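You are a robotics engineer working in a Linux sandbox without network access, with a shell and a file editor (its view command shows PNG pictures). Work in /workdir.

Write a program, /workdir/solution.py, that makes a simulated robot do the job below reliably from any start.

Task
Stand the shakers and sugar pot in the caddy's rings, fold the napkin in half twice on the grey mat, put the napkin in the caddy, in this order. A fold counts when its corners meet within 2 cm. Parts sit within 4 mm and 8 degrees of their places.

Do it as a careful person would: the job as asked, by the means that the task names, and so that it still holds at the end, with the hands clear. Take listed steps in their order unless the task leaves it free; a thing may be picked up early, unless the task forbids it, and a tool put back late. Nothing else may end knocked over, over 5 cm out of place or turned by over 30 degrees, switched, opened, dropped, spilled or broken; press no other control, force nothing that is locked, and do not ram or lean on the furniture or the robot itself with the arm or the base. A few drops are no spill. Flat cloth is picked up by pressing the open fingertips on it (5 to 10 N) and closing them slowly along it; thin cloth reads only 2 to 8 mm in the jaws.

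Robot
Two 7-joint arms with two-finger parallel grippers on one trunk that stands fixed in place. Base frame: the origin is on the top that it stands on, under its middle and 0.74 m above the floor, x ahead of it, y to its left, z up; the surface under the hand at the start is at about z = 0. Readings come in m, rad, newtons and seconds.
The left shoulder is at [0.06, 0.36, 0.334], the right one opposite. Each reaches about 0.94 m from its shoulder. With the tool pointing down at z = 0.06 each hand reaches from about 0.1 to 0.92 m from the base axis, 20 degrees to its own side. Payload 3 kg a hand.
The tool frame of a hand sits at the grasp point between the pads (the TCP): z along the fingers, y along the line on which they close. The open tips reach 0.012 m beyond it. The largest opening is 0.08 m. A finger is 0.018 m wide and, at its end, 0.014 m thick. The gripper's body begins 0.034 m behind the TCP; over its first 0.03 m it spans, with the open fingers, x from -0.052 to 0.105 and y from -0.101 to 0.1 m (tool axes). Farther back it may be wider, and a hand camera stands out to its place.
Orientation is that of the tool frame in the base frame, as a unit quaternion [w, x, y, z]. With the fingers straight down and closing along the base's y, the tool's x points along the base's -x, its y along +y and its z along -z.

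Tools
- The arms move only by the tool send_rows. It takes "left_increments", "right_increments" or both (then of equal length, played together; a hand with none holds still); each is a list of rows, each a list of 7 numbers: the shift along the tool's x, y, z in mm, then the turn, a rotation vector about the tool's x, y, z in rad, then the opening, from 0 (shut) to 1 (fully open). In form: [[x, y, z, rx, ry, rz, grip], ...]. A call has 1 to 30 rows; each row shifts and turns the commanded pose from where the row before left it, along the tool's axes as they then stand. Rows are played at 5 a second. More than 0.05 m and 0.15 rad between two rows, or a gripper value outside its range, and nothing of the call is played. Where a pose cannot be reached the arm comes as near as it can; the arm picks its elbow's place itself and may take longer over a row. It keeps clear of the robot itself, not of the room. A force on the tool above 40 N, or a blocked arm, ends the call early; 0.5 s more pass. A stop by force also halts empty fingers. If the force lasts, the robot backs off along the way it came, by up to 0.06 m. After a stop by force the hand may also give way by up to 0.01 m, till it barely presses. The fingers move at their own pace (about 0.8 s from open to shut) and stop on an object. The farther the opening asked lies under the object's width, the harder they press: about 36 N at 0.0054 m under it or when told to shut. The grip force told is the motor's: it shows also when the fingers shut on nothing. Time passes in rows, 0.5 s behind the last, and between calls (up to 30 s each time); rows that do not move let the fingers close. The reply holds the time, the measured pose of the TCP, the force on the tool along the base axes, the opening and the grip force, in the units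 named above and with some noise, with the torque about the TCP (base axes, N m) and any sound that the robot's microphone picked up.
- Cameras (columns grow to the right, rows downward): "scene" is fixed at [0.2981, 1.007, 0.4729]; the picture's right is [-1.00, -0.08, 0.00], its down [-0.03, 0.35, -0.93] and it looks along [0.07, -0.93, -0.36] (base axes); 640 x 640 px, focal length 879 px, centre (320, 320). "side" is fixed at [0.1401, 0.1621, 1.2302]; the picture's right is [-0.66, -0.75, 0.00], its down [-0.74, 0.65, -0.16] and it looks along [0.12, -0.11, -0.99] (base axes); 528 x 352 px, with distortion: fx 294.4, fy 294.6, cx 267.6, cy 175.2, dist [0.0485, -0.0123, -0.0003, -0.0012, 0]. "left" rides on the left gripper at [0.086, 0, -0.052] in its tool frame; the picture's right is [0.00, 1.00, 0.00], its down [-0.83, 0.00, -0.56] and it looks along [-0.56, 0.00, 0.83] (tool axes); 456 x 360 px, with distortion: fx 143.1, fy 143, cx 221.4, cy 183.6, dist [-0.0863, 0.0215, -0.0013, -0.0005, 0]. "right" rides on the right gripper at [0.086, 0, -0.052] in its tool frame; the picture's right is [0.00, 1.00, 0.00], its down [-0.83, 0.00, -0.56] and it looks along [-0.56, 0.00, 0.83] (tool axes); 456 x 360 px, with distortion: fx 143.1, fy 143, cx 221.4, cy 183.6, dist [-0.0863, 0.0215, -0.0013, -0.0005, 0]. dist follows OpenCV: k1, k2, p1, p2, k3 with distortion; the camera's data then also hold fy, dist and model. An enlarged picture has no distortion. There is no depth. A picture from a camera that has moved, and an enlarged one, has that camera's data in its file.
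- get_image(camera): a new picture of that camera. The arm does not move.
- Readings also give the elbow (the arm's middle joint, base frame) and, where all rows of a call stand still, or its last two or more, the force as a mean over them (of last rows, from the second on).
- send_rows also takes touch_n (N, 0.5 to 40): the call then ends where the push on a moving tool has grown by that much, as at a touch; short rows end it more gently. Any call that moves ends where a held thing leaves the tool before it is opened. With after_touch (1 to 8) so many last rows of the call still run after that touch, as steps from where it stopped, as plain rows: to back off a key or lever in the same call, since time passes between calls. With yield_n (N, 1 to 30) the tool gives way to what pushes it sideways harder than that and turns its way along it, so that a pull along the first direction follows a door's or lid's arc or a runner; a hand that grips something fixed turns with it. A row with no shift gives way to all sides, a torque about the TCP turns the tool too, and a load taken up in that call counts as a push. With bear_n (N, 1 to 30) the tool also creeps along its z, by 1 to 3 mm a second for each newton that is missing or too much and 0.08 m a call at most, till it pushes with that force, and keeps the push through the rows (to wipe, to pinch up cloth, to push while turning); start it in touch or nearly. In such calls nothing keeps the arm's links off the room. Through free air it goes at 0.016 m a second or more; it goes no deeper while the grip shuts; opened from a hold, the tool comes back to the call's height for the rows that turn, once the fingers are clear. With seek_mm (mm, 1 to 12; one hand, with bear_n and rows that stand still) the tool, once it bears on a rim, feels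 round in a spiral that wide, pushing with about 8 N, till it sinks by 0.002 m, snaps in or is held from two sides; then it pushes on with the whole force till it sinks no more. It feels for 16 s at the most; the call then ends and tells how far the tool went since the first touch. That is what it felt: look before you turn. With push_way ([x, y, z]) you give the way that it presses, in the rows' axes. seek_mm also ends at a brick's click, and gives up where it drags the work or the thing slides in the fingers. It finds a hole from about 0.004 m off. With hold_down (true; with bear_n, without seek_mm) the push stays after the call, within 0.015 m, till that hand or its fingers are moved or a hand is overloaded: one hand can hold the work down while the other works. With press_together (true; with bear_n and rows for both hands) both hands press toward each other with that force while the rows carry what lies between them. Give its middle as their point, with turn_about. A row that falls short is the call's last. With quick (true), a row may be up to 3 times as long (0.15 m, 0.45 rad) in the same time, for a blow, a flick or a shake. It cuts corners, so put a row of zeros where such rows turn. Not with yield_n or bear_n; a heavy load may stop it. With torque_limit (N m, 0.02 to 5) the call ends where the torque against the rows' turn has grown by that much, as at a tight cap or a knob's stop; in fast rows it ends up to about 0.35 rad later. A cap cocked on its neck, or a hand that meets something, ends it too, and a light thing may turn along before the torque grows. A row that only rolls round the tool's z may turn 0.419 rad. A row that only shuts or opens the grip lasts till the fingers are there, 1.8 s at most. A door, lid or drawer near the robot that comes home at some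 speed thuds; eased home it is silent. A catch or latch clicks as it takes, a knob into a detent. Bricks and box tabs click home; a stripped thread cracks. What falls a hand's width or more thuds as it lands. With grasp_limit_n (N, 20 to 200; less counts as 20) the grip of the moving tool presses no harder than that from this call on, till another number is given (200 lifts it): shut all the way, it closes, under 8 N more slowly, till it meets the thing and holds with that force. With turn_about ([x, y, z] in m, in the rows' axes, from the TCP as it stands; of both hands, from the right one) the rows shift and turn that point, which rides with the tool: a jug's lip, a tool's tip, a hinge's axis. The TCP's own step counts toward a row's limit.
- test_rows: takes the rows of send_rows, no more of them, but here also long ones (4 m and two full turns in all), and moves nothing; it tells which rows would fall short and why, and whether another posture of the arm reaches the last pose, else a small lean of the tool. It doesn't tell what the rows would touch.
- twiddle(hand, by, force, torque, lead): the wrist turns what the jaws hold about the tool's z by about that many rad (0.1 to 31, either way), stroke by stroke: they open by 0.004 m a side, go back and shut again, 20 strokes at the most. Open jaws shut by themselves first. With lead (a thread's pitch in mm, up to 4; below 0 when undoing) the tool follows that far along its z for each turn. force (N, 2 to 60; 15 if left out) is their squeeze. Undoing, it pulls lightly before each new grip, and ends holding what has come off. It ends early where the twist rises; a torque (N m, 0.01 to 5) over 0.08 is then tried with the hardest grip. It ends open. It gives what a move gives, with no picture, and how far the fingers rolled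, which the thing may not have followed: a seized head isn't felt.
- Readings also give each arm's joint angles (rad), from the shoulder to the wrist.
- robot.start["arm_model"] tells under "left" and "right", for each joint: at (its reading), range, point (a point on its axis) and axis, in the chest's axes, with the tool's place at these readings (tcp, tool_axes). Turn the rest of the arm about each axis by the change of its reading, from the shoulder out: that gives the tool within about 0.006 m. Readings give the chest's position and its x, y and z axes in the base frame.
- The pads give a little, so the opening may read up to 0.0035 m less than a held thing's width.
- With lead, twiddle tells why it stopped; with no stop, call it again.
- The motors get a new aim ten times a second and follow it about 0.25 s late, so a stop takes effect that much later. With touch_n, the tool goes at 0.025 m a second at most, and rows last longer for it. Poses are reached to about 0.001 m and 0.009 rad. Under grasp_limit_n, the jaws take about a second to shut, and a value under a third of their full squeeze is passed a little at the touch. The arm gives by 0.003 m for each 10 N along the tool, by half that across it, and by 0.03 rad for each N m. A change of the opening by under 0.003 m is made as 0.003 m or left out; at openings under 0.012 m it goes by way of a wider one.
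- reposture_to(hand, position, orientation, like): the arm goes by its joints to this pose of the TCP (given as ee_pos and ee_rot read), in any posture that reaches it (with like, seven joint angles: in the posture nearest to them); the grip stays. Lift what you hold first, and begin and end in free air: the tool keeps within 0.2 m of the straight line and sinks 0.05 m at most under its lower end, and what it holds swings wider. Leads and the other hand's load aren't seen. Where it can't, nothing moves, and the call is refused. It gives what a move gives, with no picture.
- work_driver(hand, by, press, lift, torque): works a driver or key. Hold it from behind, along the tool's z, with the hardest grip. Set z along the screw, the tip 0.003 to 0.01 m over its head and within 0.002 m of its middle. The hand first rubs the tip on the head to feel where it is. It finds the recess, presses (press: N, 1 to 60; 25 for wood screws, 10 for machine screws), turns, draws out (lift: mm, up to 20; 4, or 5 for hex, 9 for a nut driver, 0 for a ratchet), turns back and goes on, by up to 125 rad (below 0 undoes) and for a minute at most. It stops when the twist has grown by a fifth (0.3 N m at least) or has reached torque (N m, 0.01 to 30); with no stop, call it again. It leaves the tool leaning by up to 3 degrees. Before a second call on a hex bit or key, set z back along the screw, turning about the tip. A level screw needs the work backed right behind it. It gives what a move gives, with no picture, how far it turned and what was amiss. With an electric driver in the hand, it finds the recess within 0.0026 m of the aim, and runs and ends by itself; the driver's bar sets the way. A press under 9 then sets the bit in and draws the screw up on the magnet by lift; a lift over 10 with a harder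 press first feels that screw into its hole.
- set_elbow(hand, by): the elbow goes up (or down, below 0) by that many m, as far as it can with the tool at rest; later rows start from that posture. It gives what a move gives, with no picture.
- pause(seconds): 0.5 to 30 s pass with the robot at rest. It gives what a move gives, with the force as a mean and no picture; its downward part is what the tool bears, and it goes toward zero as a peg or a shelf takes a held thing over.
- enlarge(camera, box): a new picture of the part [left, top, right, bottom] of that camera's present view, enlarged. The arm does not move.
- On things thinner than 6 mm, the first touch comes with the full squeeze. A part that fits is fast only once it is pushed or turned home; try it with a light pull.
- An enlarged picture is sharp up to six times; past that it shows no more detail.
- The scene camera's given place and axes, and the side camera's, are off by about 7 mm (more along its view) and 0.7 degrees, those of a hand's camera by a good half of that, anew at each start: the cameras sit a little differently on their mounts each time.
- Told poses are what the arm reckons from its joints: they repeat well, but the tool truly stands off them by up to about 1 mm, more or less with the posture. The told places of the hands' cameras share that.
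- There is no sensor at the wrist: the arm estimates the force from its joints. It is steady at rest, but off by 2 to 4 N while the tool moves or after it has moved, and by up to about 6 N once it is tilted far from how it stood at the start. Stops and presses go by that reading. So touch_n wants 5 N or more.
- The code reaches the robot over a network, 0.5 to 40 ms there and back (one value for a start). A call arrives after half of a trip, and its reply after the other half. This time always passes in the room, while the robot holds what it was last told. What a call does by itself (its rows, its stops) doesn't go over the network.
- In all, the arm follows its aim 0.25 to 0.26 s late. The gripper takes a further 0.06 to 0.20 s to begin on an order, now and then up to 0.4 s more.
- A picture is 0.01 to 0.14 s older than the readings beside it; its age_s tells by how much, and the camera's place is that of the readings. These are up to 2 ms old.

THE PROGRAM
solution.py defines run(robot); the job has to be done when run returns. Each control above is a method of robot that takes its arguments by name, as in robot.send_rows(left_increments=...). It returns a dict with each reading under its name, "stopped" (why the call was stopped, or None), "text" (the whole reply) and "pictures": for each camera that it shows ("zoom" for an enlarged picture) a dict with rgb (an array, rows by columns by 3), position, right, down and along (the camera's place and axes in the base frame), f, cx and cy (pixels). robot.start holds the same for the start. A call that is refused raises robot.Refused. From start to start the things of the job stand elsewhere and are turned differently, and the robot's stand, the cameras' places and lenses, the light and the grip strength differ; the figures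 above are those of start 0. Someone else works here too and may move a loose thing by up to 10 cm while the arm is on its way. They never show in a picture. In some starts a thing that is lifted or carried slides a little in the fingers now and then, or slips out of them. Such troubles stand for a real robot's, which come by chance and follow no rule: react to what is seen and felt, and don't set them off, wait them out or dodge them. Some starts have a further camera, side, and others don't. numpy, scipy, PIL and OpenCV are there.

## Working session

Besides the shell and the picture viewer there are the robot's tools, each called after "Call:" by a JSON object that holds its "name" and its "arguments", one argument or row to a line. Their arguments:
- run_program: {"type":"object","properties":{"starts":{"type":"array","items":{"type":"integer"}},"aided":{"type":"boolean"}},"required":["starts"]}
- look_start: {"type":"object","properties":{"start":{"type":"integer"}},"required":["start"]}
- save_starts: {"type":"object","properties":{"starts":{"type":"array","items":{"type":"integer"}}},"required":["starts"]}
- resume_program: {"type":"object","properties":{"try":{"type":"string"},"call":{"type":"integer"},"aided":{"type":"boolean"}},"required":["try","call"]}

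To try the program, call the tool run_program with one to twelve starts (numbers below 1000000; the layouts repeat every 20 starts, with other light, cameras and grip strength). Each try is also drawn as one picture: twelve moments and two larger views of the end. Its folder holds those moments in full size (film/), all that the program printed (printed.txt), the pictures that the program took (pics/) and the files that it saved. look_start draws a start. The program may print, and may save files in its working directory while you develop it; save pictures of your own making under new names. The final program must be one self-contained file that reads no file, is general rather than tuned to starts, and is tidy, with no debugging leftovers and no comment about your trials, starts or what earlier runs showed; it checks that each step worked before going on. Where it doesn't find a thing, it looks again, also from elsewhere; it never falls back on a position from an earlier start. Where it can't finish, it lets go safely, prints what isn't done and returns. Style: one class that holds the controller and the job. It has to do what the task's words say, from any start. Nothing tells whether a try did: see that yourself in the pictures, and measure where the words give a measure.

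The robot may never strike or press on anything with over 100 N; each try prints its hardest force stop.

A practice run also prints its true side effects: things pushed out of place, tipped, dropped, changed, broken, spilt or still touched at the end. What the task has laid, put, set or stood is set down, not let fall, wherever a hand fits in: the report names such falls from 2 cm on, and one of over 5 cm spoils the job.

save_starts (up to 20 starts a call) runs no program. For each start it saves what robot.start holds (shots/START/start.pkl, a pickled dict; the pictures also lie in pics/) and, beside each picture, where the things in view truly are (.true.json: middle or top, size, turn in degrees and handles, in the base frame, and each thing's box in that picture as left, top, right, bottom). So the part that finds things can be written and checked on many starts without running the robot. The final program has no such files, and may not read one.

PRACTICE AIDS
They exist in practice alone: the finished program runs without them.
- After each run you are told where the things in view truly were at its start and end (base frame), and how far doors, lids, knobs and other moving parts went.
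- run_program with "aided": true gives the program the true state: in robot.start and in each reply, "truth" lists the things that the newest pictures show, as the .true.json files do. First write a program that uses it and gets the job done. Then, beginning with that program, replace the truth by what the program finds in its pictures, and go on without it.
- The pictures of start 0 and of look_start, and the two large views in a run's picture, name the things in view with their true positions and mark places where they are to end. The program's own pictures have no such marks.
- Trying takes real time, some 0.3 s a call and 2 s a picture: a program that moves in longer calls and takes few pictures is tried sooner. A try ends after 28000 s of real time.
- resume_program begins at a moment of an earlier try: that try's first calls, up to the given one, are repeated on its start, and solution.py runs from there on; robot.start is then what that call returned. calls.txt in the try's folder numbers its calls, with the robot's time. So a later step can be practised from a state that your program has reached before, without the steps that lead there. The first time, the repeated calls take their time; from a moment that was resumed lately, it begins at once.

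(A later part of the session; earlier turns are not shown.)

```bash
cd /workdir && cat src/80_napkin.py
```

```text
    # ------------------------------------------------------------ handling cloth

    def on_mat(self, ahead, from_left):
        """The place on the mat that lies so far ahead of its middle and so far in from its left edge."""
        return in_frame(self.mat, (ahead, self.mat[4] / 2 - from_left))

    def lane(self, far, ahead):
        """A place for the napkin's middle line, far in from the mat's left edge and at least so far from the trunk."""
        return self.on_mat(max(0.02, ahead - self.mat[0]), far)

    def lane_end(self):
        """How far in from the mat's left edge both hands can go together."""
        return min(0.315, self.on_mat(0.0, 0.0)[1] - self.shoulder["right"][1] - 0.03)

    def cloth_in(self, view, z):
        return outline_of(view, hide_caddy(view, cloth_mask(view), self.caddy), z)

    def see_napkin(self):
        """The outline of the whole napkin, from above."""
        self.park("left")
        centres = [self.on_mat(-0.1, -0.1), self.on_mat(0.02, 0.2), self.caddy[:2], self.on_mat(-0.05, -0.25),
                   self.on_mat(0.02, 0.38)]
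        for centre in centres if self.napkin is None else [self.napkin] + centres:
            for half in (0.27, 0.33):
                stand = np.clip(centre, self.on_mat(-0.03, 0.33), [self.on_mat(0.1, 0.0)[0], self.caddy[1]])
                view = self.look_from_above("right", centre, half, stand - centre + [0.05, 0.0], top=0.02)
                z = LAYER * 2 ** self.folds
                outline = self.cloth_in(view, z)
                if outline is None or area_of(outline) < 0.08 * NAPKIN ** 2:
                    break
                pixels, centre = project(view, at(outline, z)), outline.mean(0)
                if pixels.min() > 3 and np.all(pixels.max(0) < np.array(view["rgb"].shape[1::-1]) - 4):
                    self.napkin = centre
                    trueK(self, "seen%d" % self.folds, False)
                    return outline
        raise RuntimeError("the napkin wasn't found")

    def edge_grip(self, hand, corner, way, backs, pitches=(0.0, 0.25, -0.2), margin=MARGIN):
        """A grip beside a corner, on the edge that leaves it anticlockwise (way 1) or clockwise (-1); None if none.

        The back of the hand faces along that edge (back 1) or the other way (-1).
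        """
        along, inward = turned(corner.inward, -way * np.pi / 4), turned(corner.inward, way * np.pi / 4)
        for pitch in pitches:
            for back in backs:
                grip = Grip(corner.point + margin * along + FLAP * inward, inward, along,
                            pointing_down(heading(back * along), pitch), FLAP, margin, FLAP + RUN_UP)
                position, rotation, opening = astride(grip, z=0.004)
                points = position + rotation.apply(hand_points(opening))
                if (length(position[:2] - self.shoulder[hand][:2]) > 0.37 and self.reaches(hand, position, rotation)
                        and clearance(points, self.posts(None), self.fence()) > 0.003):
                    return grip
        return None

    def way_to(self, hand, grip):
        """Poses from where the hand is to above a grip; the turning is done a little short of it."""
        position, rotation, opening = astride(grip, z=0.07)
        return [(*pose, opening) for pose in self.route(hand, self.pose(hand), (position - [0.015, 0.0, 0.0], rotation),
                                                        CLEAR_HEIGHT)]

    def can_pinch(self, grips):
        return self.feasible({hand: self.way_to(hand, grip) + [astride(grip), (at(grip.place, 0.18),)]
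                              for hand, grip in grips.items()})

    def hover(self, grips):
        self.move({hand: self.way_to(hand, grip) for hand, grip in grips.items()})

    def aim(self, grips, layers):
        """Hover over grips and fit them to the napkin's edges as the hands see them from there."""
        self.hover(grips)
        aimed = {}
        for hand, grip in grips.items():
            view, z = self.look(hand, shifted(grip, -grip.flap / 2).place, 0.03 + max(grip.flap, grip.margin)), LAYER * (1 + layers) / 2
            front = edge_offset(view, shifted(grip, -grip.flap).place, -grip.inward, z)
            side = edge_offset(view, shifted(grip, -0.008, -grip.margin).place, -grip.along, z)
            print("aim", hand, front, side)
            if front is None or (side is None and grip.margin < 0.04):
                raise RuntimeError("the napkin isn't where it was")
            outside = (view["eye"][:2] - grip.place) @ grip.along < 0
            aimed[hand] = shifted(grip, -front, -(side or 0.0) * outside)
        trueK(self, "aimed", False); print("w aim", *[(shifted(g, -g.flap, -g.margin).place * 1000).round() for g in aimed.values()])
        return aimed

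    def pinch(self, grips, layers=1):
        """Pick up the cloth from above some grips; a hand that misses it tries again farther in."""
        for hand in grips:
            self.bend_wrist(hand)
        for deeper in (0.0, 0.012):
            missing = {hand: shifted(grip, deeper)._replace(flap=grip.flap + deeper, gap=grip.gap + deeper)
                       for hand, grip in grips.items() if not self.holds_cloth(hand)}
            if missing:
                self.close_on(missing, layers)
                grips = {**grips, **missing}
        self.held = list(grips)
        self.check_hold()
        return grips

    def bend_wrist(self, hand):
        """Swing the elbow out if the wrist is nearly straight: like that the arm can't tell how hard it presses."""
        if abs(self.reading[hand + "_joint angles"][5]) < 0.3:
            self.reading = self.robot.set_elbow(hand=hand, by=-0.05)

    def close_on(self, grips, layers):
        """Press the open fingertips down and bring the outer one slowly to the inner one."""
        down, left = [(1.0, z) for z in (0.04, 0.03, 0.02, 0.008, 0.003, 0.0, 0.0, 0.0)], 1.0
        rows = round(max(grip.gap for grip in grips.values()) / 0.0045)
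        for _ in range(3):
            closing = [(part, 0.0) for part in np.linspace(left, 0, 2 + int(rows * left))[1:]]
            if self.attempt(self.move, {hand: [astride(grip, layers, *station) for station in down + closing]
                                        for hand, grip in grips.items()}, grasp_limit_n=200):
                break
            down, left = [], min(1.0, max(self.width(hand) / grip.gap for hand, grip in grips.items()))
        print("press", [(self.position(hand)[2], self.reading[hand + "_ft_force"][2], self.reading[hand + "_joint angles"][5]) for hand in grips])
        self.opening.update(dict.fromkeys(grips, 0.0))
        self.attempt(self.move, {hand: [(self.position(hand) + z * UP,) for z in (0.006, 0.014)] for hand in grips})
        print("w pinch", [self.width(hand) for hand in grips]); print("tcp", [self.position(h).tolist() for h in HANDS])

    def holds_cloth(self, hand):
        return self.opening[hand] == 0 and self.width(hand) > 0.0006

    def check_hold(self):
        if not all(self.holds_cloth(hand) for hand in self.held):
            raise RuntimeError("the napkin isn't in the fingers")

    def carry(self, grips, stations, step=0.015):
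        """Take the hands through stations, each the arguments of a waypoint relative to their grips."""
        self.move({hand: [waypoint(grip, *station) for station in stations] for hand, grip in grips.items()}, step)
        self.check_hold()

    def drop_edge(self, grips, layers):
        """Set the held edge down at the grips, on top of some layers, let it go, smooth it and lift the hands."""
        floor = LAYER * layers
        self.carry(grips, ((0.0, floor + 0.007), (0.0, floor + 0.002)))
        trueK(self, "laid")
        self.held = []
        self.carry(grips, [(0.005, floor + 0.002, 0.01), *[(0.011, floor + 0.003, 0.026)] * 2,
                           (0.011, floor + 0.035, 0.026)], 0.02)
        trueK(self, "free")
        self.smooth({hand: shifted(grip, grip.flap) for hand, grip in grips.items()}, layers)
        self.lift_hands(grips)
        grip = grips.get("right")
        if grip and grip.margin > 0.035:
            trueK(self, "smoothed")
            outward = unit(grip.inward - grip.along)
            yaw = yaw_of(grip.rotation) + wrap(heading(outward) - heading(grip.inward))
            corner = grip._replace(place=shifted(grip, grip.flap, -grip.margin).place, inward=outward,
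                                   rotation=pointing_down(yaw))
            self.move({"right": [waypoint(corner, -STROKE, 0.08)]})
            self.bend_wrist("right")
            self.smooth({"right": corner}, layers)
            self.lift_hands(["right"])

    def smooth(self, grips, layers):
        """Pin the cloth with one fingertip, a stroke short of the grips, and stroke it out to them with the other."""
        down = [(-STROKE, LAYER * layers + z, 0.0) for z in (0.035, 0.035, 0.02, 0.008, 0.003)]
        stroke = [(opening / 2 - STROKE, SQUASHED * layers + 0.001, opening, 0.004)
                  for opening in (0.0, *np.linspace(0.0, FULL_OPENING, 12), FULL_OPENING)]
        self.attempt(self.carry, grips, down + stroke, 0.02)
        print("w pin", [(self.position(hand)[2], self.reading[hand + "_ft_force"][2], self.reading[hand + "_joint angles"][5]) for hand in grips])

    def lay_edge(self, grips, layers, bias):
        """Bring the held edge down on the free one, which is looked at from close by, and leave it there."""
        for arc in (ARC, ARC[-2:0:-1] + ARC[2:]):
            self.carry(grips, [(-short, LAYER * layers + z) for short, z in arc])
            seen = {}
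            for hand, grip in grips.items():
                view = self.look(hand, shifted(grip, grip.flap).place, 0.045)
                toward_eye = np.sign((view["eye"][:2] - grip.place) @ grip.along)
                edge = shifted(grip, grip.flap, 0.005 * toward_eye).place
                seen[hand] = edge_offset(view, edge, grip.inward, LAYER * (1 + layers) / 2, 0.02) or 0.0
            print("w lay", *seen.values()); trueK(self, "low", False)
            grips = {hand: shifted(grip, seen[hand]) for hand, grip in grips.items()}
            if max(seen.values()) < 0.005:
                break
        print("w at", *[(shifted(g, g.flap, -g.margin).place * 1000).round() for g in grips.values()])
        self.drop_edge({hand: grip._replace(place=grip.place + bias[hand]) for hand, grip in grips.items()}, layers)

    def lift_hands(self, hands):
        """Lift hands from the cloth; the left one backs out from under the right arm as it rises."""
        ways = {"left": ((0.0, 0.0, 0.035), (0.0, 0.02, 0.06), (0.0, 0.13, 0.17)),
                "right": ((0.0, 0.0, 0.035), (0.0, 0.0, 0.08), (-0.02, 0.0, 0.2))}
        self.move({hand: [(at(self.position(hand)[:2] + (x, y), max(z, self.position(hand)[2])),)
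                          for x, y, z in ways[hand]] for hand in hands})

    # ------------------------------------------------------------ spreading the napkin

    def novelty(self, point):
        return -0.35 * sum(length(point - place) < 0.04 for place in self.tried)

    def drag_onto_mat(self, corners):
        """Pull the napkin by one corner across the mat."""
        goal = self.on_mat(0.12, 0.4)
        for corner in sorted(corners, key=lambda c: c.inward @ unit(goal - c.point) - c.merit - self.novelty(c.point)):
            for hand, way in ((hand, way) for hand in HANDS[::-1] for way in (1, -1)):
                grip = self.edge_grip(hand, corner, way, (1, -1))
                if grip:
                    end = goal if hand == "right" else self.on_mat(0.0, 0.24)
                    self.tried.append(corner.point)
                    self.park(OTHER[hand])
                    self.hover({hand: grip})
                    grip = self.pinch({hand: grip})[hand]
                    onward = unit(end - grip.place)
                    yaw = yaw_of(grip.rotation) + wrap(2 * (heading(onward) - heading(grip.inward))) / 2
                    if not self.reaches(hand, at(end, 0.02), pointing_down(yaw)):
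                        yaw = yaw_of(grip.rotation)
                    self.move({hand: [(at(grip.place + 0.03 * onward, 0.06),),
                                      (at(end - 0.03 * onward, 0.05), pointing_down(yaw))]}, 0.03)
                    self.napkin, self.tried = end - 0.2 * onward, []
                    self.drop_edge({hand: grip._replace(place=end, inward=onward, rotation=pointing_down(yaw))}, 1)
                    return
        raise RuntimeError("no corner of the napkin can be reached")

    def corner_pair(self, corners, rim, flat):
        """The two corners likeliest to be neighbours, and grips for both hands at them; None if there are none."""
        pairs = []
        for first in corners:
            for second in corners:
                span = length(second.point - first.point)
                way = 1 if (second.index - first.index) % rim < rim / 2 else -1
                if 0.21 < span < NAPKIN + 0.035 and unit(second.point - first.point) @ unit([1.0, -1.0]) > -0.35:
                    margin = FAR_MARGIN if flat else np.clip(span - 0.25, MARGIN, ROUGH if second.merit > 0.45 else MARGIN)
                    apart = np.interp(span - MARGIN - margin, (0.194, 0.254), (0.2, 0.0))
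                    grips = {"left": self.edge_grip("left", first, way, (1,), (-apart, 0.0, 0.25)),
                             "right": self.edge_grip("right", second, -way, (-1,), (apart, 0.25, -0.2), margin)}
                    merit = sum(corner.merit + self.novelty(corner.point) * (not flat) for corner in (first, second))
                    if all(grips.values()):
                        pairs.append((merit + 3 * min(span, NAPKIN) + (second.point - first.point)[0] / span,
                                      [first.point, second.point], grips))
        pairs.sort(key=lambda pair: -pair[0])
        return next((pair[1:] for pair in pairs if self.can_pinch(pair[-1])), None)

    def stretch(self, grips):
        """Press the shut fingertips on two corners and draw them apart, which opens pleats between them."""
        grips = {hand: shifted(grip, 0.012 - grip.flap, 0.008 - grip.margin) for hand, grip in grips.items()}
        slack = NAPKIN - 0.01 - length(grips["right"].place - grips["left"].place)
        pressed = SQUASHED - PRESS / 2
        self.hover(grips)
        self.move({hand: [waypoint(grip, 0.0, z) for z in (0.05, 0.05, 0.04, 0.02, 0.008, 0.003, pressed, pressed)]
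                   + [waypoint(shifted(grip, -0.4 * part * slack, -part * share * slack), 0.0, pressed)
                      for part in np.linspace(0, 1, 9)]
                   for (hand, grip), share in zip(grips.items(), (0.3, 0.7))})
        print("w stretch", [(self.position(hand)[2], self.reading[hand + "_ft_force"][2]) for hand in grips])
        self.lift_hands(grips)

    def swing(self, stations, *arguments, **options):
        """Take both hands through stations: their middle, height, span from left to right hand, and lean apart."""
        def pose(side, middle, z, span, lean):
            if lean is None:
                return at(middle + side * span / 2, z), None
            pitch = lean * (side < 0) * np.interp(middle[1] - self.shoulder["right"][1], (0.07, 0.22), (0.8, 0.0))
            pitch += side * np.interp(length(span), (0.21, 0.29), (0.22, 0.0))
            return (at(middle + side * span / 2, z),
                    leaning(pointing_down(heading(span), pitch), lean * (0.85 - 0.15 * side), -side * left_of(span)))

        self.move({hand: [pose(side, *station) for station in stations] for hand, side in zip(HANDS, (-1, 1))},
                  *arguments, **options)
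        self.check_hold()

    def span(self):
        return (self.position("right") - self.position("left"))[:2]

    def as_held(self, grips):
        """Grips of a long edge, moved to where the upright hands now hold it."""
        along = unit(self.span())
        return {hand: grip._replace(place=self.position(hand)[:2], inward=-left_of(along), along=way * along,
                                    rotation=self.rotation(hand)) for (hand, grip), way in zip(grips.items(), (1, -1))}

    def hang(self, grips):
        """Lift the napkin by two pinched corners and pull it taut over the mat's left edge. Returns the hands' span."""
        across, start = direction(self.mat[2]), self.lane(0.02, 0.412)
        span, full = grips["right"].place - grips["left"].place, NAPKIN - sum(grip.margin for grip in grips.values())
        middle, width = grips["left"].place + span / 2, min(length(span), full - 0.009) - 0.003
        aside = middle + [0.0, max(0.0, start[1] - 0.07 - grips["left"].place[1])]
        self.swing([(middle, 0.05, span, None), (aside, 0.17, span, 0.15),
                    ((aside + start) / 2, 0.28, width * unit(unit(span) + across), 0.4),
                    (start, 0.37, width * across, 0.4)], 0.035)
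        for _ in range(2):
            if length(self.span()) < full - 0.008:
                self.swing([(start, 0.37, (full + 0.016) * across, None)], touch_n=5)
        print("w span", self.span(), [self.reading[hand + "_ft_force"] for hand in HANDS])
        return (length(self.span()) - 0.004) * across

    def lay_out(self, grips, span):
        """Lay the hanging napkin out over the mat from left to right, and let go."""
        end = self.lane_end() + 0.02
        self.swing([(self.lane(far, 0.44), z, span, lean) for far, z, lean in
                    ((0.0, 0.35, 0.35), (0.03, 0.315, 0.35), (0.11, 0.27, 0.35), (0.24, 0.12, 0.15),
                     (end - 0.025, 0.05, 0.0))], 0.03)
        self.napkin = self.lane(0.2, 0.44)
        grips = {hand: shifted(grip, 0.025) for hand, grip in self.as_held(grips).items()}
        self.tried = [shifted(grip, grip.flap, -grip.margin).place for grip in grips.values()]
        self.drop_edge(grips, 1)

    # ------------------------------------------------------------ folding

    def corners_near(self, expected, reach, half, hands=HANDS):
        """The ends of the napkin's free edge, each as the hand on its side sees it; None for one that doesn't lie well."""
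        along, found = unit(expected[1] - expected[0]), []
        for hand, place, side in zip(HANDS, expected, (-1, 1)):
            if hand not in hands:
                continue
            outline = self.cloth_in(self.look(hand, place, half), 0.007)
            corners = [corner for corner in ([] if outline is None else corners_of(outline))
                       if length(corner.point - place) < reach and corner.inward @ (left_of(along) - side * along) > 1.0]
            print("w free", hand, (place * 1000).round(), [((c.point * 1000).round(), round(c.merit, 2)) for c in corners])
            best = max(corners, key=lambda corner: corner.merit, default=None)
            found.append(best.point if best and best.merit > 0.2 else None)
        trueK(self, "mid", False)
        return found

    def fold_flat(self, grips):
        """Draw the flat napkin toward the mat's left edge by the held edge and lay that on the free one.

        Returns False, with the edge still held, if the free corners don't lie well.
        """
        far, span = self.lane_end(), length(self.span()) * direction(self.mat[2])
        centre = 0.39 + (grips["left"].margin - grips["right"].margin) / 2
        self.swing([((self.position("left") + self.position("right"))[:2] / 2, 0.06, self.span(), None)]
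                   + [(self.lane(far - back, centre), z, span, 0.0)
                      for back, z in ((0.27, 0.125), (0.305, 0.125), (0.26, 0.135), (0.205, 0.125))], 0.02)
        middle = self.lane(far - 0.075, centre) + (grips["right"].margin - grips["left"].margin) / 2 * unit(span)
        target = self.corners_near([middle + side * unit(span) * NAPKIN / 2 for side in (-1, 1)], 0.06, 0.11)
        if any(corner is None for corner in target) or length(target[1] - target[0]) < 0.92 * NAPKIN:
            return False
        self.napkin = np.mean(target, 0) + NAPKIN / 4 * left_of(unit(span))
        self.lay_edge(over_edge(self.as_held(grips), target), 2, BIAS1)
        self.folds = 1
        return True

    def fold_once(self, outline):
        """Bring the napkin a stage nearer to its first fold: onto the mat, spread out, or folded."""
        corners = corners_of(outline)
        share = area_of(outline) / NAPKIN ** 2
        flat = is_flat(corners, share)
        print("open", round(share, 2), flat, [((c.point * 1000).round().astype(int).tolist(), round(c.merit, 2)) for c in corners])
        pair = self.corner_pair(corners, len(outline), flat) if share > 0.33 else None
        if pair is None:
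            return self.drag_onto_mat(corners)
        points, grips = pair
        self.stretched = not self.stretched and share > 0.6 and length(points[1] - points[0]) < NAPKIN - 0.025
        if self.stretched:
            return self.stretch(grips)
        self.tried += points
        if flat and grips["left"].inward[1] < -0.8:
            keep(self)
            grips = self.pinch(self.aim(grips, 1))
            trueK(self, "held")
            if self.fold_flat(grips):
                return
        else:
            self.hover(grips)
            grips = self.pinch(grips)
        self.lay_out(grips, self.hang(grips))

    def far_edge(self, corners):
        """The far edge of the folded napkin. Its left end, a loop that stands high, is told from the other corners."""
        left = corners[1] + corners[3] - corners[0]
        return np.array([left + (corners[2] - left) * [0.4, 1.0], corners[1]])

    def fold_again(self, corners):
        """Fold the far end of the halved napkin onto its near end, after drawing that away from the trunk."""
        grips = short_edge_grips(self.far_edge(corners), 1, DOUBLE_FLAP, DOUBLE_MARGINS, DOUBLE_FLAP + RUN_UP)
        if DOUBLE_MARGINS[0] < 0:
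            grips = {"right": grips["right"]._replace(rotation=pointing_down(heading(grips["right"].along)))}
            grips = self.pinch(self.aim(grips, 2), 2)
        else:
            grips = self.pinch(back_to_back(self.aim(grips, 2)), 2)
        trueK(self, "held")
        near, inward, place = corners[[3, 0]], grips["right"].inward, grips["right"].place
        top = place[0] - min(self.fence() - 0.11, 0.6)
        self.carry(grips, ((0.0, 0.02), (top, 0.19), (top + 0.02, 0.125), (top + 0.065, 0.115)))
        expected = near - ((near - place) @ inward - top - 0.2)[:, None] * inward
        corner = self.corners_near(expected, 0.06, 0.11, ["right"])[0]
        if corner is None:
            raise RuntimeError("the near end of the napkin doesn't lie well")
        shift = corner - shifted(grips["right"], grips["right"].flap, -grips["right"].margin).place
        grips = {hand: grip._replace(place=grip.place + shift) for hand, grip in grips.items()}
        self.napkin = corner + NAPKIN / 4 * (grips["right"].along - inward)
        self.lay_edge(grips, 4, BIAS2)
        self.folds = 2

    def put_in_caddy(self, corners):
        """Lift the folded napkin by all its layers, near its open edge, and trail it into the tray."""
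        global PRESS
        mode, flap, margin, PRESS = TRANSFER
        grips = short_edge_grips(corners[[3, 0]], -1, flap, (0.024, margin), FULL_OPENING)
        grips = back_to_back(self.aim(grips, 4))
        self.pinch(grips if mode == "B" else {hand: grip._replace(inward=-grip.inward, flap=0.15) for hand, grip in grips.items()}, 4)
        trueK(self, "held")
        self.carry(grips, ((0.0, 0.02), (0.015, 0.07), (0.03, 0.17)), 0.02)
        half = length(self.span()) / 2
        grips = short_edge_grips([in_frame(self.caddy, (-0.01, side * half)) for side in (1, -1)], -1, 0.0, (0.0, 0.0), 0.0)
        self.carry(grips, ((0.065, 0.17),), 0.025)
        both(self, "air", grips)
        floor = CADDY_FLOOR + 2 * LAYER
        self.carry(grips, [(ahead, floor + z) for ahead, z in ((0.065, 0.085), (0.02, 0.05), (-0.006, 0.026),
                                                               (-0.004, 0.012), (0.0, 0.002))], 0.01)
        both(self, "laid", grips)
        self.held, self.napkin = [], self.caddy[:2]
        self.attempt(self.carry, grips, [(opening / 2 * (mode == "A"), floor + 0.002, opening) for opening in (0, *np.linspace(0, 0.03, 6), 0.03)])
        both(self, "open", grips)
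        self.lift_hands(grips)

    def in_caddy(self, outline):
        """Whether an outline is that of the folded napkin, lying within the tray's walls."""
        box = bounding_box(outline)
        reach = np.abs(turned(outline - self.caddy[:2], -self.caddy[2])).max()
        print("tray", box, reach, area_of(outline) / NAPKIN ** 2)
        return reach < TRAY_HALF + 0.003 and area_of(outline) > max(0.14 * NAPKIN ** 2, 0.75 * box[3] * box[4])

    def serve_napkin(self):
        for _ in range(10):
            try:
                outline = self.see_napkin()
                if self.folds == 2 and self.in_caddy(outline):
                    return
                if self.folds and not is_folded(outline, self.folds):
                    raise RuntimeError("bad fold")
                    self.folds = 0
                if self.folds == 0:
                    self.fold_once(outline)
                else:
                    keep(self)
                    (self.fold_again, self.put_in_caddy)[self.folds - 1](quadrangle(outline))
            except RuntimeError as trouble:
                print(f"Trouble: {trouble}")
                raise
        raise RuntimeError("the napkin isn't folded and in the caddy")
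```

```bash
cd /workdir && cat src/20_pics.py src/40_napkin.py dev.py e.py /tmp/e092.py
```

```text
# ---------------------------------------------------------------- pictures

def make_view(picture, mount=np.zeros(6)):
    """A picture with its camera, corrected by the mount's error (shift, turn) in the camera's own axes."""
    axes = np.array([picture["right"], picture["down"], picture["along"]], float).T
    return {"picture": picture, "rgb": np.float32(picture["rgb"]), "f": picture["f"],
            "centre": np.array([picture["cx"], picture["cy"]]) - 0.5,
            "eye": np.array(picture["position"]) + axes @ mount[:3],
            "axes": axes @ Rotation.from_rotvec(mount[3:]).as_matrix()}


def project(view, points):
    local = (points - view["eye"]) @ view["axes"]
    return view["f"] * local[..., :2] / np.maximum(local[..., 2:], 1e-4) + view["centre"]


def on_plane(view, pixels, z=0.0):
    rays = at((pixels - view["centre"]) / view["f"], 1.0) @ view["axes"].T
    return (view["eye"] + rays * ((z - view["eye"][2]) / rays[..., 2:]))[..., :2]


def sample(image, pixels):
    """The picture's values at any array of pixel places; NaN outside of it."""
    flat = np.float32(np.clip(pixels, -1e4, 1e4)).reshape(-1, 2)
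    padded = np.concatenate([flat, np.zeros((-len(flat) % 1024, 2), np.float32)]).reshape(-1, 1024, 2)
    values = cv2.remap(image, padded, None, cv2.INTER_LINEAR, borderMode=cv2.BORDER_CONSTANT,
                       borderValue=(np.nan,) * 4)
    return values.reshape((-1,) + image.shape[2:])[:len(flat)].reshape(pixels.shape[:-1] + image.shape[2:])


def floor_grid(low, high, cell):
    return np.stack(np.meshgrid(np.arange(low[0], high[0], cell), np.arange(low[1], high[1], cell),
                                indexing="ij"), -1)


def log_colour(view, blur):
    return np.log(cv2.GaussianBlur(view["rgb"], (0, 0), blur) + 6.0)


def largest_blob(mask):
    labels, count = ndimage.label(mask)
    if count == 0:
        return mask
    return labels == 1 + np.argmax(np.bincount(labels.ravel())[1:])


def disc(radius):
    return cv2.getStructuringElement(cv2.MORPH_ELLIPSE, (2 * radius + 1, 2 * radius + 1))


def opened(mask, radius):
    return cv2.morphologyEx(np.uint8(mask), cv2.MORPH_OPEN, disc(radius)) > 0


def closed(mask, radius):
    return cv2.morphologyEx(np.uint8(mask), cv2.MORPH_CLOSE, disc(radius)) > 0


def steps_across(view, image, points, normals, reach, least):
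    """Pixels where the image rises most steeply near 3D points along their normals, and which were found."""
    offsets = np.arange(-reach, reach + 1e-6, 0.0005)
    profiles = sample(image, project(view, points[:, None] + offsets[:, None] * normals[:, None]))
    slopes = np.nan_to_num(profiles[:, 4:] - profiles[:, :-4])
    best = np.clip(np.argmax(slopes, 1), 1, slopes.shape[1] - 2)
    before, peak, after = (slopes[np.arange(len(best)), best + k] for k in (-1, 0, 1))
    shift = np.clip((after - before) / (2 * (2 * peak - before - after) + 1e-9), -1, 1)
    found = (peak > least) & (peak >= np.maximum(before, after))
    return project(view, points + (offsets[best + 2] + 0.0005 * shift)[:, None] * normals), found


# ---------------------------------------------------------------- the mat, and the cameras' mounts

def find_mat(view):
    """The big patch that is bluer than the table, as a box; None if there is none."""
    grid = floor_grid((0.0, -0.8), (0.85, 0.3), 0.003)
    colour = sample(log_colour(view, 1.5), project(view, at(grid, 0.0)))
    blue, green = colour[..., 2] - colour[..., 0], colour[..., 1] - (colour[..., 0] + colour[..., 2]) / 2
    plain = (np.abs(blue) < 0.45) & (np.abs(green) < 0.16)
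    if plain.sum() < 5000:
        return None
    level = cv2.threshold(np.uint8((blue[plain] + 0.5) * 255), 0, 255, cv2.THRESH_OTSU)[0] / 255 - 0.5
    blob = largest_blob(opened(closed(plain & (blue > level), 2), 12))
    if blob.sum() < 5000:
        return None
    box = bounding_box(grid[blob])
    return box if blob.sum() * 0.003 ** 2 > 0.7 * box[3] * box[4] else None


def fit_mounts(pictures, mat):
    """Fit the mat's box and each hand camera's mount to the mat's edges in (hand, picture) pairs."""
    def mount(x, hand):
        return x[5:11] if hand == "left" else x[11:17]

    def sides(box):
        corners = rectangle(box)
        edges = np.roll(corners, -1, 0) - corners
        return corners, edges, unit(edges[:, ::-1] * [1, -1])

    def misses(x, seen):
        corners, _, normals = sides(x[:5])
        off = [((on_plane(make_view(picture, mount(x, hand)), pixels) - corners[side]) * normals[side]).sum(1)
               for hand, picture, pixels, side in seen]
        return np.concatenate(off + [x[5:] * np.tile([0.05] * 3 + [0.03] * 3, 2)]) * 1000

    x = np.r_[mat, np.zeros(12)]
    side = np.repeat(np.arange(4), 40)
    part = np.tile(np.linspace(0.04, 0.96, 40), 4)[:, None]
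    for reach in (0.03, 0.01, 0.004):
        corners, edges, normals = sides(x[:5])
        seen = []
        for hand, picture in pictures:
            view = make_view(picture, mount(x, hand))
            grey = cv2.GaussianBlur(view["rgb"].mean(2), (0, 0), 0.8)
            pixels, found = steps_across(view, grey, at(corners[side] + part * edges[side], 0.0),
                                         at(normals[side], 0.0), reach, 8.0)
            seen.append((hand, {**picture, "rgb": 0}, pixels[found], side[found]))
        x = least_squares(misses, x, args=(seen,), loss="soft_l1" if reach > 0.02 else "cauchy",
                          f_scale=reach * 120, x_scale=0.003, max_nfev=25).x
    share = np.sum(np.abs(misses(x, seen)[:-12]) < 1.0) / (len(side) * len(pictures))
    return x[:5], {hand: mount(x, hand) for hand in HANDS}, share


# ---------------------------------------------------------------- the napkin

def cloth_mask(view):
    """The pixels that have the napkin's yellow."""
    tint = tints(view, 0.7)
    return (tint[..., 1] > 0.42) & (tint[..., 0] < 0.1 + 0.2 * tint[..., 1])


def hide_caddy(view, mask, caddy):
    """A mask without the pixels that the caddy's rings and walls cover, or their mirror image in its floor."""
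    mask, side = np.uint8(mask), 2 * TRAY_HALF + 0.006
    boxes = [(*in_frame(caddy, (-0.145, 0.0)), caddy[2], 0.072, 0.212)]
    boxes += [(*caddy[:2] + (TRAY_HALF - TRAY_WALL / 2) * direction(angle), angle, TRAY_WALL + 0.006, side)
              for angle in caddy[2] + np.arange(4) * np.pi / 2]
    for box in boxes:
        corners = np.concatenate([at(rectangle(box), z) for z in (2 * CADDY_FLOOR - CADDY_TOP, CADDY_TOP)])
        cv2.fillConvexPoly(mask, cv2.convexHull(np.int32(project(view, corners).round().clip(-5000, 5000))), 0)
    return mask > 0


def outline_of(view, mask, z):
    """The rim of the largest patch of a mask, laid on a level plane: anticlockwise, a point to the millimetre."""
    patch = largest_blob(opened(closed(mask, 1), 1))
    if patch.sum() < 300:
        return None
    fine = cv2.resize(cv2.GaussianBlur(np.float32(patch), (0, 0), 0.7), None, fx=2, fy=2) > 0.5
    rim = max(cv2.findContours(np.uint8(fine), cv2.RETR_EXTERNAL, cv2.CHAIN_APPROX_NONE)[0], key=len)[:, 0]
    rim = on_plane(view, ndimage.gaussian_filter1d(rim / 2 - 0.25, 1.5, axis=0, mode="wrap"), z)
    rim = rim if cv2.contourArea(np.float32(rim), True) > 0 else rim[::-1]
    along = np.r_[0.0, np.cumsum(np.linalg.norm(np.diff(rim, axis=0), axis=1))]
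    return np.stack([np.interp(np.arange(0, along[-1], 0.001), along, axis) for axis in rim.T], 1)


def area_of(outline):
    return cv2.contourArea(np.float32(outline))


def corners_of(outline):
    """The outline's sharp points and blunt extremes, each with its inward direction and how like a corner it is."""
    def bend(span):
        ahead, behind = np.roll(outline, -span, 0) - outline, outline - np.roll(outline, span, 0)
        return wrap(np.arctan2(*ahead.T[::-1]) - np.arctan2(*behind.T[::-1]))

    def leg(index, way):
        points = outline[(index + way * np.arange(4, 26)) % len(outline)]
        return points.mean(0), unit(points[-6:].mean(0) - points[:6].mean(0))

    sharpness = bend(10) + bend(24)
    hull = cv2.convexHull(np.float32(outline))
    corners = []
    for index in np.flatnonzero((sharpness == ndimage.maximum_filter1d(sharpness, 50, mode="wrap")) & (sharpness > 1.3)):
        (a, ahead), (b, behind) = leg(index, 1), leg(index, -1)
        angle = np.arccos(np.clip(ahead @ behind, -1, 1))
        inward, point = unit(ahead + behind), outline[index]
        blunt = 0.01
        if 0.6 < angle < 2.4:
            meet = a + np.linalg.solve(np.array([ahead, -behind]).T, b - a)[0] * ahead
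            blunt = length(meet - point)
            point = meet if blunt < 0.004 else point
        sunk = max(0.0, cv2.pointPolygonTest(hull, tuple(point), True))
        flaws = np.array([(angle - np.pi / 2) / 0.6, (bend(45)[index] - np.pi / 2) / 0.9, blunt / 0.006, sunk / 0.02])
        if flaws @ flaws < 2.0:
            corners.append(Corner(point, inward, np.exp(-flaws @ flaws), index))
    for outward in direction(bounding_box(outline)[2] + np.array([1, 3, 5, 7]) * np.pi / 4):
        index = np.argmax(outline @ outward)
        if all(length(corner.point - outline[index]) > 0.035 for corner in corners):
            corners.append(Corner(outline[index], -outward, 0.0, index))
    return corners


def corner_toward(outline, outward):
    """Where the edges meet at the corner that lies farthest in a direction, whatever the tip itself does."""
    tip = np.argmax(outline @ outward)
    legs = [outline[(tip + way * np.arange(14, 60)) % len(outline)] for way in (1, -1)]
    ways = [unit(leg[-15:].mean(0) - leg[:15].mean(0)) for leg in legs]
    if abs(ways[0] @ ways[1]) > 0.6:
        return outline[tip]
    reach = np.linalg.solve(np.array([ways[0], -ways[1]]).T, legs[1].mean(0) - legs[0].mean(0))[0]
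    return legs[0].mean(0) + reach * ways[0]


def quadrangle(outline):
    """The corners of a folded napkin: near right, far right, far left, near left."""
    angle = bounding_box(outline)[2]
    return np.array([corner_toward(outline, direction(angle + k * np.pi / 4)) for k in (-3, -1, 1, 3)])


def sides_of(points):
    return np.linalg.norm(np.roll(points, -1, 0) - points, axis=1)


def is_flat(corners, share):
    """Whether the napkin lies open, with four good corners as far apart as they can be."""
    points = np.array([corner.point for corner in sorted(corners, key=lambda c: c.index) if corner.merit > 0.4])
    return share > 0.92 and len(points) == 4 and sides_of(points).min() > NAPKIN - 0.02


def is_folded(outline, folds):
    """Whether an outline is that of the napkin folded in half once or twice, with its corners together."""
    corners = quadrangle(outline)
    excess = sides_of(corners) - NAPKIN * np.array([1 / folds, 0.5] * 2)
    print("shape", folds, (corners * 1000).round().astype(int).tolist(), (excess * 1000).round(), round(area_of(outline) / area_of(corners), 3))
    return -0.03 < excess.min() and excess.max() < 0.025 and abs(area_of(outline) / area_of(corners) - 1) < 0.1


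def edge_offset(view, point, outward, z, reach=0.025):
    """How far beyond a point the cloth ends, over a finger's width; None if it doesn't end within reach."""
    out = np.arange(-reach, reach, 0.0005)
    band = point + out[:, None] * outward + np.linspace(-0.008, 0.008, 9)[:, None, None] * left_of(outward)
    cloth = sample(np.float32(cloth_mask(view)), project(view, at(band, z))) > 0.5
    ends = [out[np.flatnonzero(row)[-1]] for row in cloth if row.any() and not row[-1]]
    return float(np.median(ends)) if len(ends) > 4 else None


def shifted(grip, inward=0.0, along=0.0):
    return grip._replace(place=grip.place + inward * grip.inward + along * grip.along)


def back_to_back(grips):
    """Grips close together, with the hands' backs facing and their wrists leant apart as far as they need."""
    pitch = np.interp(length(grips["right"].place - grips["left"].place), (0.1, 0.16), (0.36, 0.2))
    return {hand: grip._replace(rotation=pointing_down(heading(grip.along), -pitch - more))
            for (hand, grip), more in zip(grips.items(), (0.02, -0.02))}


def short_edge_grips(ends, side, flap, margins, gap):
    """Grips for the left and the right hand at the ends of a folded napkin's far (side 1) or near (-1) edge."""
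    along = unit(ends[1] - ends[0])
    inward = -side * left_of(along)
    return back_to_back({hand: Grip(end + way * margin * along + flap * inward, inward, way * along, None, flap, margin, gap)
                         for hand, end, way, margin in zip(HANDS, ends, (1, -1), margins)})


def over_edge(grips, ends):
    """The same grips, moved so that the edge which they hold will end on a line between two points."""
    along, (left, right) = unit(ends[1] - ends[0]), grips.values()
    span = min(length(right.place - left.place), length(ends[1] - ends[0]) - left.margin - right.margin)
    middle = np.mean(ends, 0) + (left.margin - right.margin) / 2 * along
    return {hand: grip._replace(place=middle + way * span / 2 * along + grip.flap * left_of(along),
                                inward=-left_of(along), along=-way * along,
                                rotation=Rotation.from_euler("z", heading(-way * along) - heading(grip.along)) * grip.rotation)
            for (hand, grip), way in zip(grips.items(), (-1, 1))}


def waypoint(grip, ahead, z, opening=0.0, tilt=0.0):
    """The hand some way inward of a grip, with its tips at a height and the inner one higher than the other by tilt."""
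    height = TIP_HEIGHT + abs(grip.rotation.apply([0.008, 0.0, 0.0])[2]) + z
    lean = tilt / (max(opening, 0.02) + TIP_THICKNESS)
    return at(grip.place + ahead * grip.inward, height), leaning(grip.rotation, lean, -grip.inward), opening


def astride(grip, layers=1, part=1.0, z=0.0):
    """The waypoint with the inner fingertip pressed on the cloth, and the outer one a part of its gap away."""
    step = SQUASHED * layers * (grip.gap > grip.flap)
    return waypoint(grip, -part * grip.gap / 2, SQUASHED * layers - 0.4 * step - PRESS + z, part * grip.gap, step)


# ================= dev harness
import pickle, time, builtins, traceback, sys
np.set_printoptions(precision=4, suppress=True, linewidth=220)
_LOG = None
_R = None
def print(*a):
    global _LOG
    if _LOG is None: _LOG = open('log.txt', 'w')
    builtins.print('[%d %.0fs]' % (_R.n, _R.t), *a, file=_LOG, flush=True)
def say(*a): builtins.print(*a)
class Proxy:
    def __init__(s, robot):
        global _R
        _R = s; s.r = robot; s.start = robot.start; s.Refused = robot.Refused; s.n = 0; s.t = 0; s.truth = robot.start.get('truth'); s.job = None
    def __getattr__(s, name):
        f = getattr(s.r, name)
        def call(**k):
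            r = f(**k); s.n += 1; s.t = r.get('t', s.t)
            if r.get('truth'): s.truth = r['truth']
            if r.get('stopped') and 'limit' in r['stopped']: print('STOP', [(np.round(r[h+'_ft_force']).tolist(), np.round(r[h+'_ee_pos'],3).tolist(), r[h+'_grip_width'], np.round(r[h+'_joint angles'],2).tolist()) for h in HANDS if h in r['stopped']])
            if name != 'test_rows':
                extra = [l for l in r['text'].split('\n') if l and not l.startswith(('left_', 'right_', 'chest', 't:', 'left joints', 'right joints', 'stops so far', 'zoom', 'picture'))]
                if extra and name not in ('enlarge', 'get_image'): print('   >>', sys._getframe(2).f_code.co_name, ' | '.join(extra)[:230])
            elif 'fall short' in r['text']: print('   test', r['text'][:110])
            for cam, p in r.get('pictures', {}).items():
                j = s.job
                pickle.dump({**p, 'truth': r.get('truth'), 'hand': k.get('camera'), 'mount': j.mount.get(k.get('camera'), np.zeros(6)), 'mat': j.mat, 'caddy': j.caddy,
                             'poses': {h: (j.position(h), j.rotation(h).as_matrix(), j.width(h)) for h in HANDS}}, open('p%03d.pkl' % s.n, 'wb'))
                print('   pic', k.get('camera'), sys._getframe(2).f_code.co_name, sys._getframe(1).f_code.co_name)
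            return r
        return call
def begin(robot, state=None):
    """state: folder of an earlier try, when resuming"""
    P = Proxy(robot)
    if state:
        st = pickle.load(open(state + '/state.pkl', 'rb')); P.start = pickle.load(open(state + '/start.pkl', 'rb'))
    job = CaddyJob(P); P.job = job
    if state:
        job.__dict__.update(st); job.reading = P.pause(seconds=0.5)
        job.opening = {h: (job.width(h) if job.width(h) > 0.008 else 0.0) for h in HANDS}
    pickle.dump({k: v for k, v in P.start.items()}, open('start.pkl', 'wb'))
    return job
def keep(job):
    pickle.dump({k: v for k, v in job.__dict__.items() if k not in ('robot', 'reading', 'opening', 'lens')}, open('state.pkl', 'wb')); print('KEEP')
def guarded(f):
    def run(robot):
        try: f(robot)
        except Exception:
            print(traceback.format_exc()); say('EXC', traceback.format_exc().strip().split('\n')[-1][:110])
    return run
def trueK(job, tag, look=True):
    T = _R.r.get_image(camera='side').get('truth') if look else _R.truth
    if look: _R.n += 1
    for t in T or []:
        if t['name'] == 'napkin':
            K = np.array(t['own_corners']); g = [round(length(K[i] - K[j]) * 1000) for i, j in ((0,1),(2,3),(0,3),(1,2),(0,2),(1,3))]
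            print('K', tag, (K * 1000).round().astype(int).tolist(), 'open', t['lies_open'], 'top', t['top_z'], 'gaps', g); return K
def skip_things(job):
    job.find_workplace(); job.locate_caddy(); job.filled = {0, 1, 2}
def snap(job, point, half, cam='scene'):
    v = make_view(_R.start['pictures'][cam]); c = project(v, np.array(point, float)); r = v['f'] * half / length(point - v['eye'])
    size = np.array(v['rgb'].shape[1::-1]); box = np.r_[np.clip(c - r, 0, size - 20), np.clip(c + r, 20, size)]
    job.robot.enlarge(camera=cam, box=box.astype(int).tolist())
def between(job): return (job.position('left') + job.position('right')) / 2
def variant(first):
    import os
    return max(int(d[:3]) for d in os.listdir('/workdir/runs') if d[:3].isdigit() and os.path.exists('/workdir/runs/' + d + '/calls.txt')) + 1 - first
def layout(job):
    import json
    T = [t['centre'][:2] for t in _R.start['truth'] if t['name'] in ('shaker', 'sugar pot')]
    def d(k):
        S = [t['centre'][:2] for f in ('scene', 'left', 'right') for t in json.load(open('/workdir/shots/%d/pics/000_%s.true.json' % (k, f)))['things'] if t['name'] in ('shaker', 'sugar pot')]
        return sum(min(length(np.subtract(a, b)) for b in S) for a in T)
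    return min(range(20), key=d)
def both(job, tag, grips):
    for hand in grips: job.look(hand, job.position(hand)[:2], 0.06, 0.02)
    trueK(job, tag, False); print('tcp', [job.position(h).tolist() for h in HANDS])
RED, BLUE, GREEN, MID = (.19, .03), (.382, .028), (.353, .205), (.27, .025)
V = [(RED, "pinch", [(.3, -.06), (.45, -.25), (.56, -.42)], .05), (RED, "tip", [(.3, -.06), (.45, -.25), (.56, -.42)], 0),
     (BLUE, "tip", [(.37, -.03), (.52, -.41)], 0), (GREEN, "pinch", [(.33, 0.0), (.52, -.42)], .07), (GREEN, "pinch", [(.33, 0.0), (.52, -.42)], .14),
     (RED, "pinch", [(.27, -.08), (.42, -.3), (.44, -.45)], .05), (RED, "tip", [(.27, -.08), (.42, -.3), (.44, -.45)], 0),
     (MID, "tip", [(.29, -.05), (.43, -.25), (.44, -.39)], 0), (MID, "tips", [(.29, -.05), (.43, -.25), (.44, -.39)], 0),
     ((.335, .05), "tip", [(.3, .02), (.33, -.08), (.52, -.39)], 0), (RED, "tip", [(.2, -.02), (.33, -.12), (.56, -.3), (.57, -.41)], 0),
     (RED, "pinch", [(.3, -.06), (.45, -.25), (.56, -.42)], .15)]
@guarded
def run(robot):
    global FAR_MARGIN, ROUGH
    job = begin(robot); k = [0, 2, 3, 4, 5, 6, 7, 8, 9, 10, 11, 12].index(layout(job)); ROUGH = .02; FAR_MARGIN = .04
    skip_things(job); self = job
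    place, how, path, z = V[k]; place = np.array(place); path = np.array(path)
    corners = corners_of(job.see_napkin()); c = min(corners, key=lambda c: length(c.point - place))
    if how == "pinch":
        grip = next(g for g in (self.edge_grip("right", c, way, (1, -1)) for way in (1, -1)) if g)
        self.hover({"right": grip}); grip = self.pinch({"right": grip})["right"]
        end = path[-1]; onward = unit(path[-1] - path[-2])
        yaw = yaw_of(grip.rotation) + wrap(2 * (heading(onward) - heading(grip.inward))) / 2
        self.move({"right": [(at(grip.place + 0.03 * unit(path[0] - grip.place), 0.06),)] + [(at(p, z),) for p in path[:-1]] + [(at(end - 0.03 * onward, 0.05), pointing_down(yaw))]}, 0.03)
        self.drop_edge({"right": grip._replace(place=end, inward=onward, rotation=pointing_down(yaw))}, 1)
    else:
        p = c.point + .02 * c.inward if length(c.point - place) < .015 else place
        w = .05 if how == "tips" else 0.0; rot = pointing_down(np.pi / 2 if how == "tips" else 0.0, -0.0)
        self.travel("right", at(p, .06), rot, w); self.bend_wrist("right")
        self.move({"right": [(at(p, .03),)] * 2}); self.move({"right": [(at(p, z),) for z in (.02, .016, .014, .0125, .0125)]})
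        print("w press", self.reading["right_ft_force"])
        self.move({"right": [(at(q, .0125),) for q in path]}, 0.02); print("w press", self.reading["right_ft_force"]); self.lift_hands(["right"])
    self.napkin = np.array([.43, -.25])
    o = self.see_napkin(); corners = corners_of(o); pair = self.corner_pair(corners, len(o), False)
    if pair: self.stretch(pair[1])
    self.see_napkin()
F2 = [(.036, (.008, .05)), (.036, (.002, .064)), (.036, (-1, .07))]
TR = [("A", .018, .018, .004), ("B", .055, .024, .003), ("B", .055, .024, .003), ("A", .018, .018, .004)]
@guarded
def run(robot):
    global FAR_MARGIN, DOUBLE_FLAP, DOUBLE_MARGINS, ROUGH, TRANSFER, BIAS1, BIAS2
    job = begin(robot); k = [0, 2, 3, 4, 5, 6, 7, 8, 9, 10, 11, 12].index(layout(job)); ROUGH = .05
    BIAS1 = {"left": np.array([-.002, -.004]), "right": np.array([-.002, .008])}; BIAS2 = {h: np.array([-.004, 0.0]) for h in HANDS}
    FAR_MARGIN = (.05, .075)[k % 2]; DOUBLE_FLAP, DOUBLE_MARGINS = F2[k % 3]; TRANSFER = TR[k % 4]; print("VAR", FAR_MARGIN, DOUBLE_MARGINS[1], TRANSFER[0])
    skip_things(job); job.serve_napkin()
```

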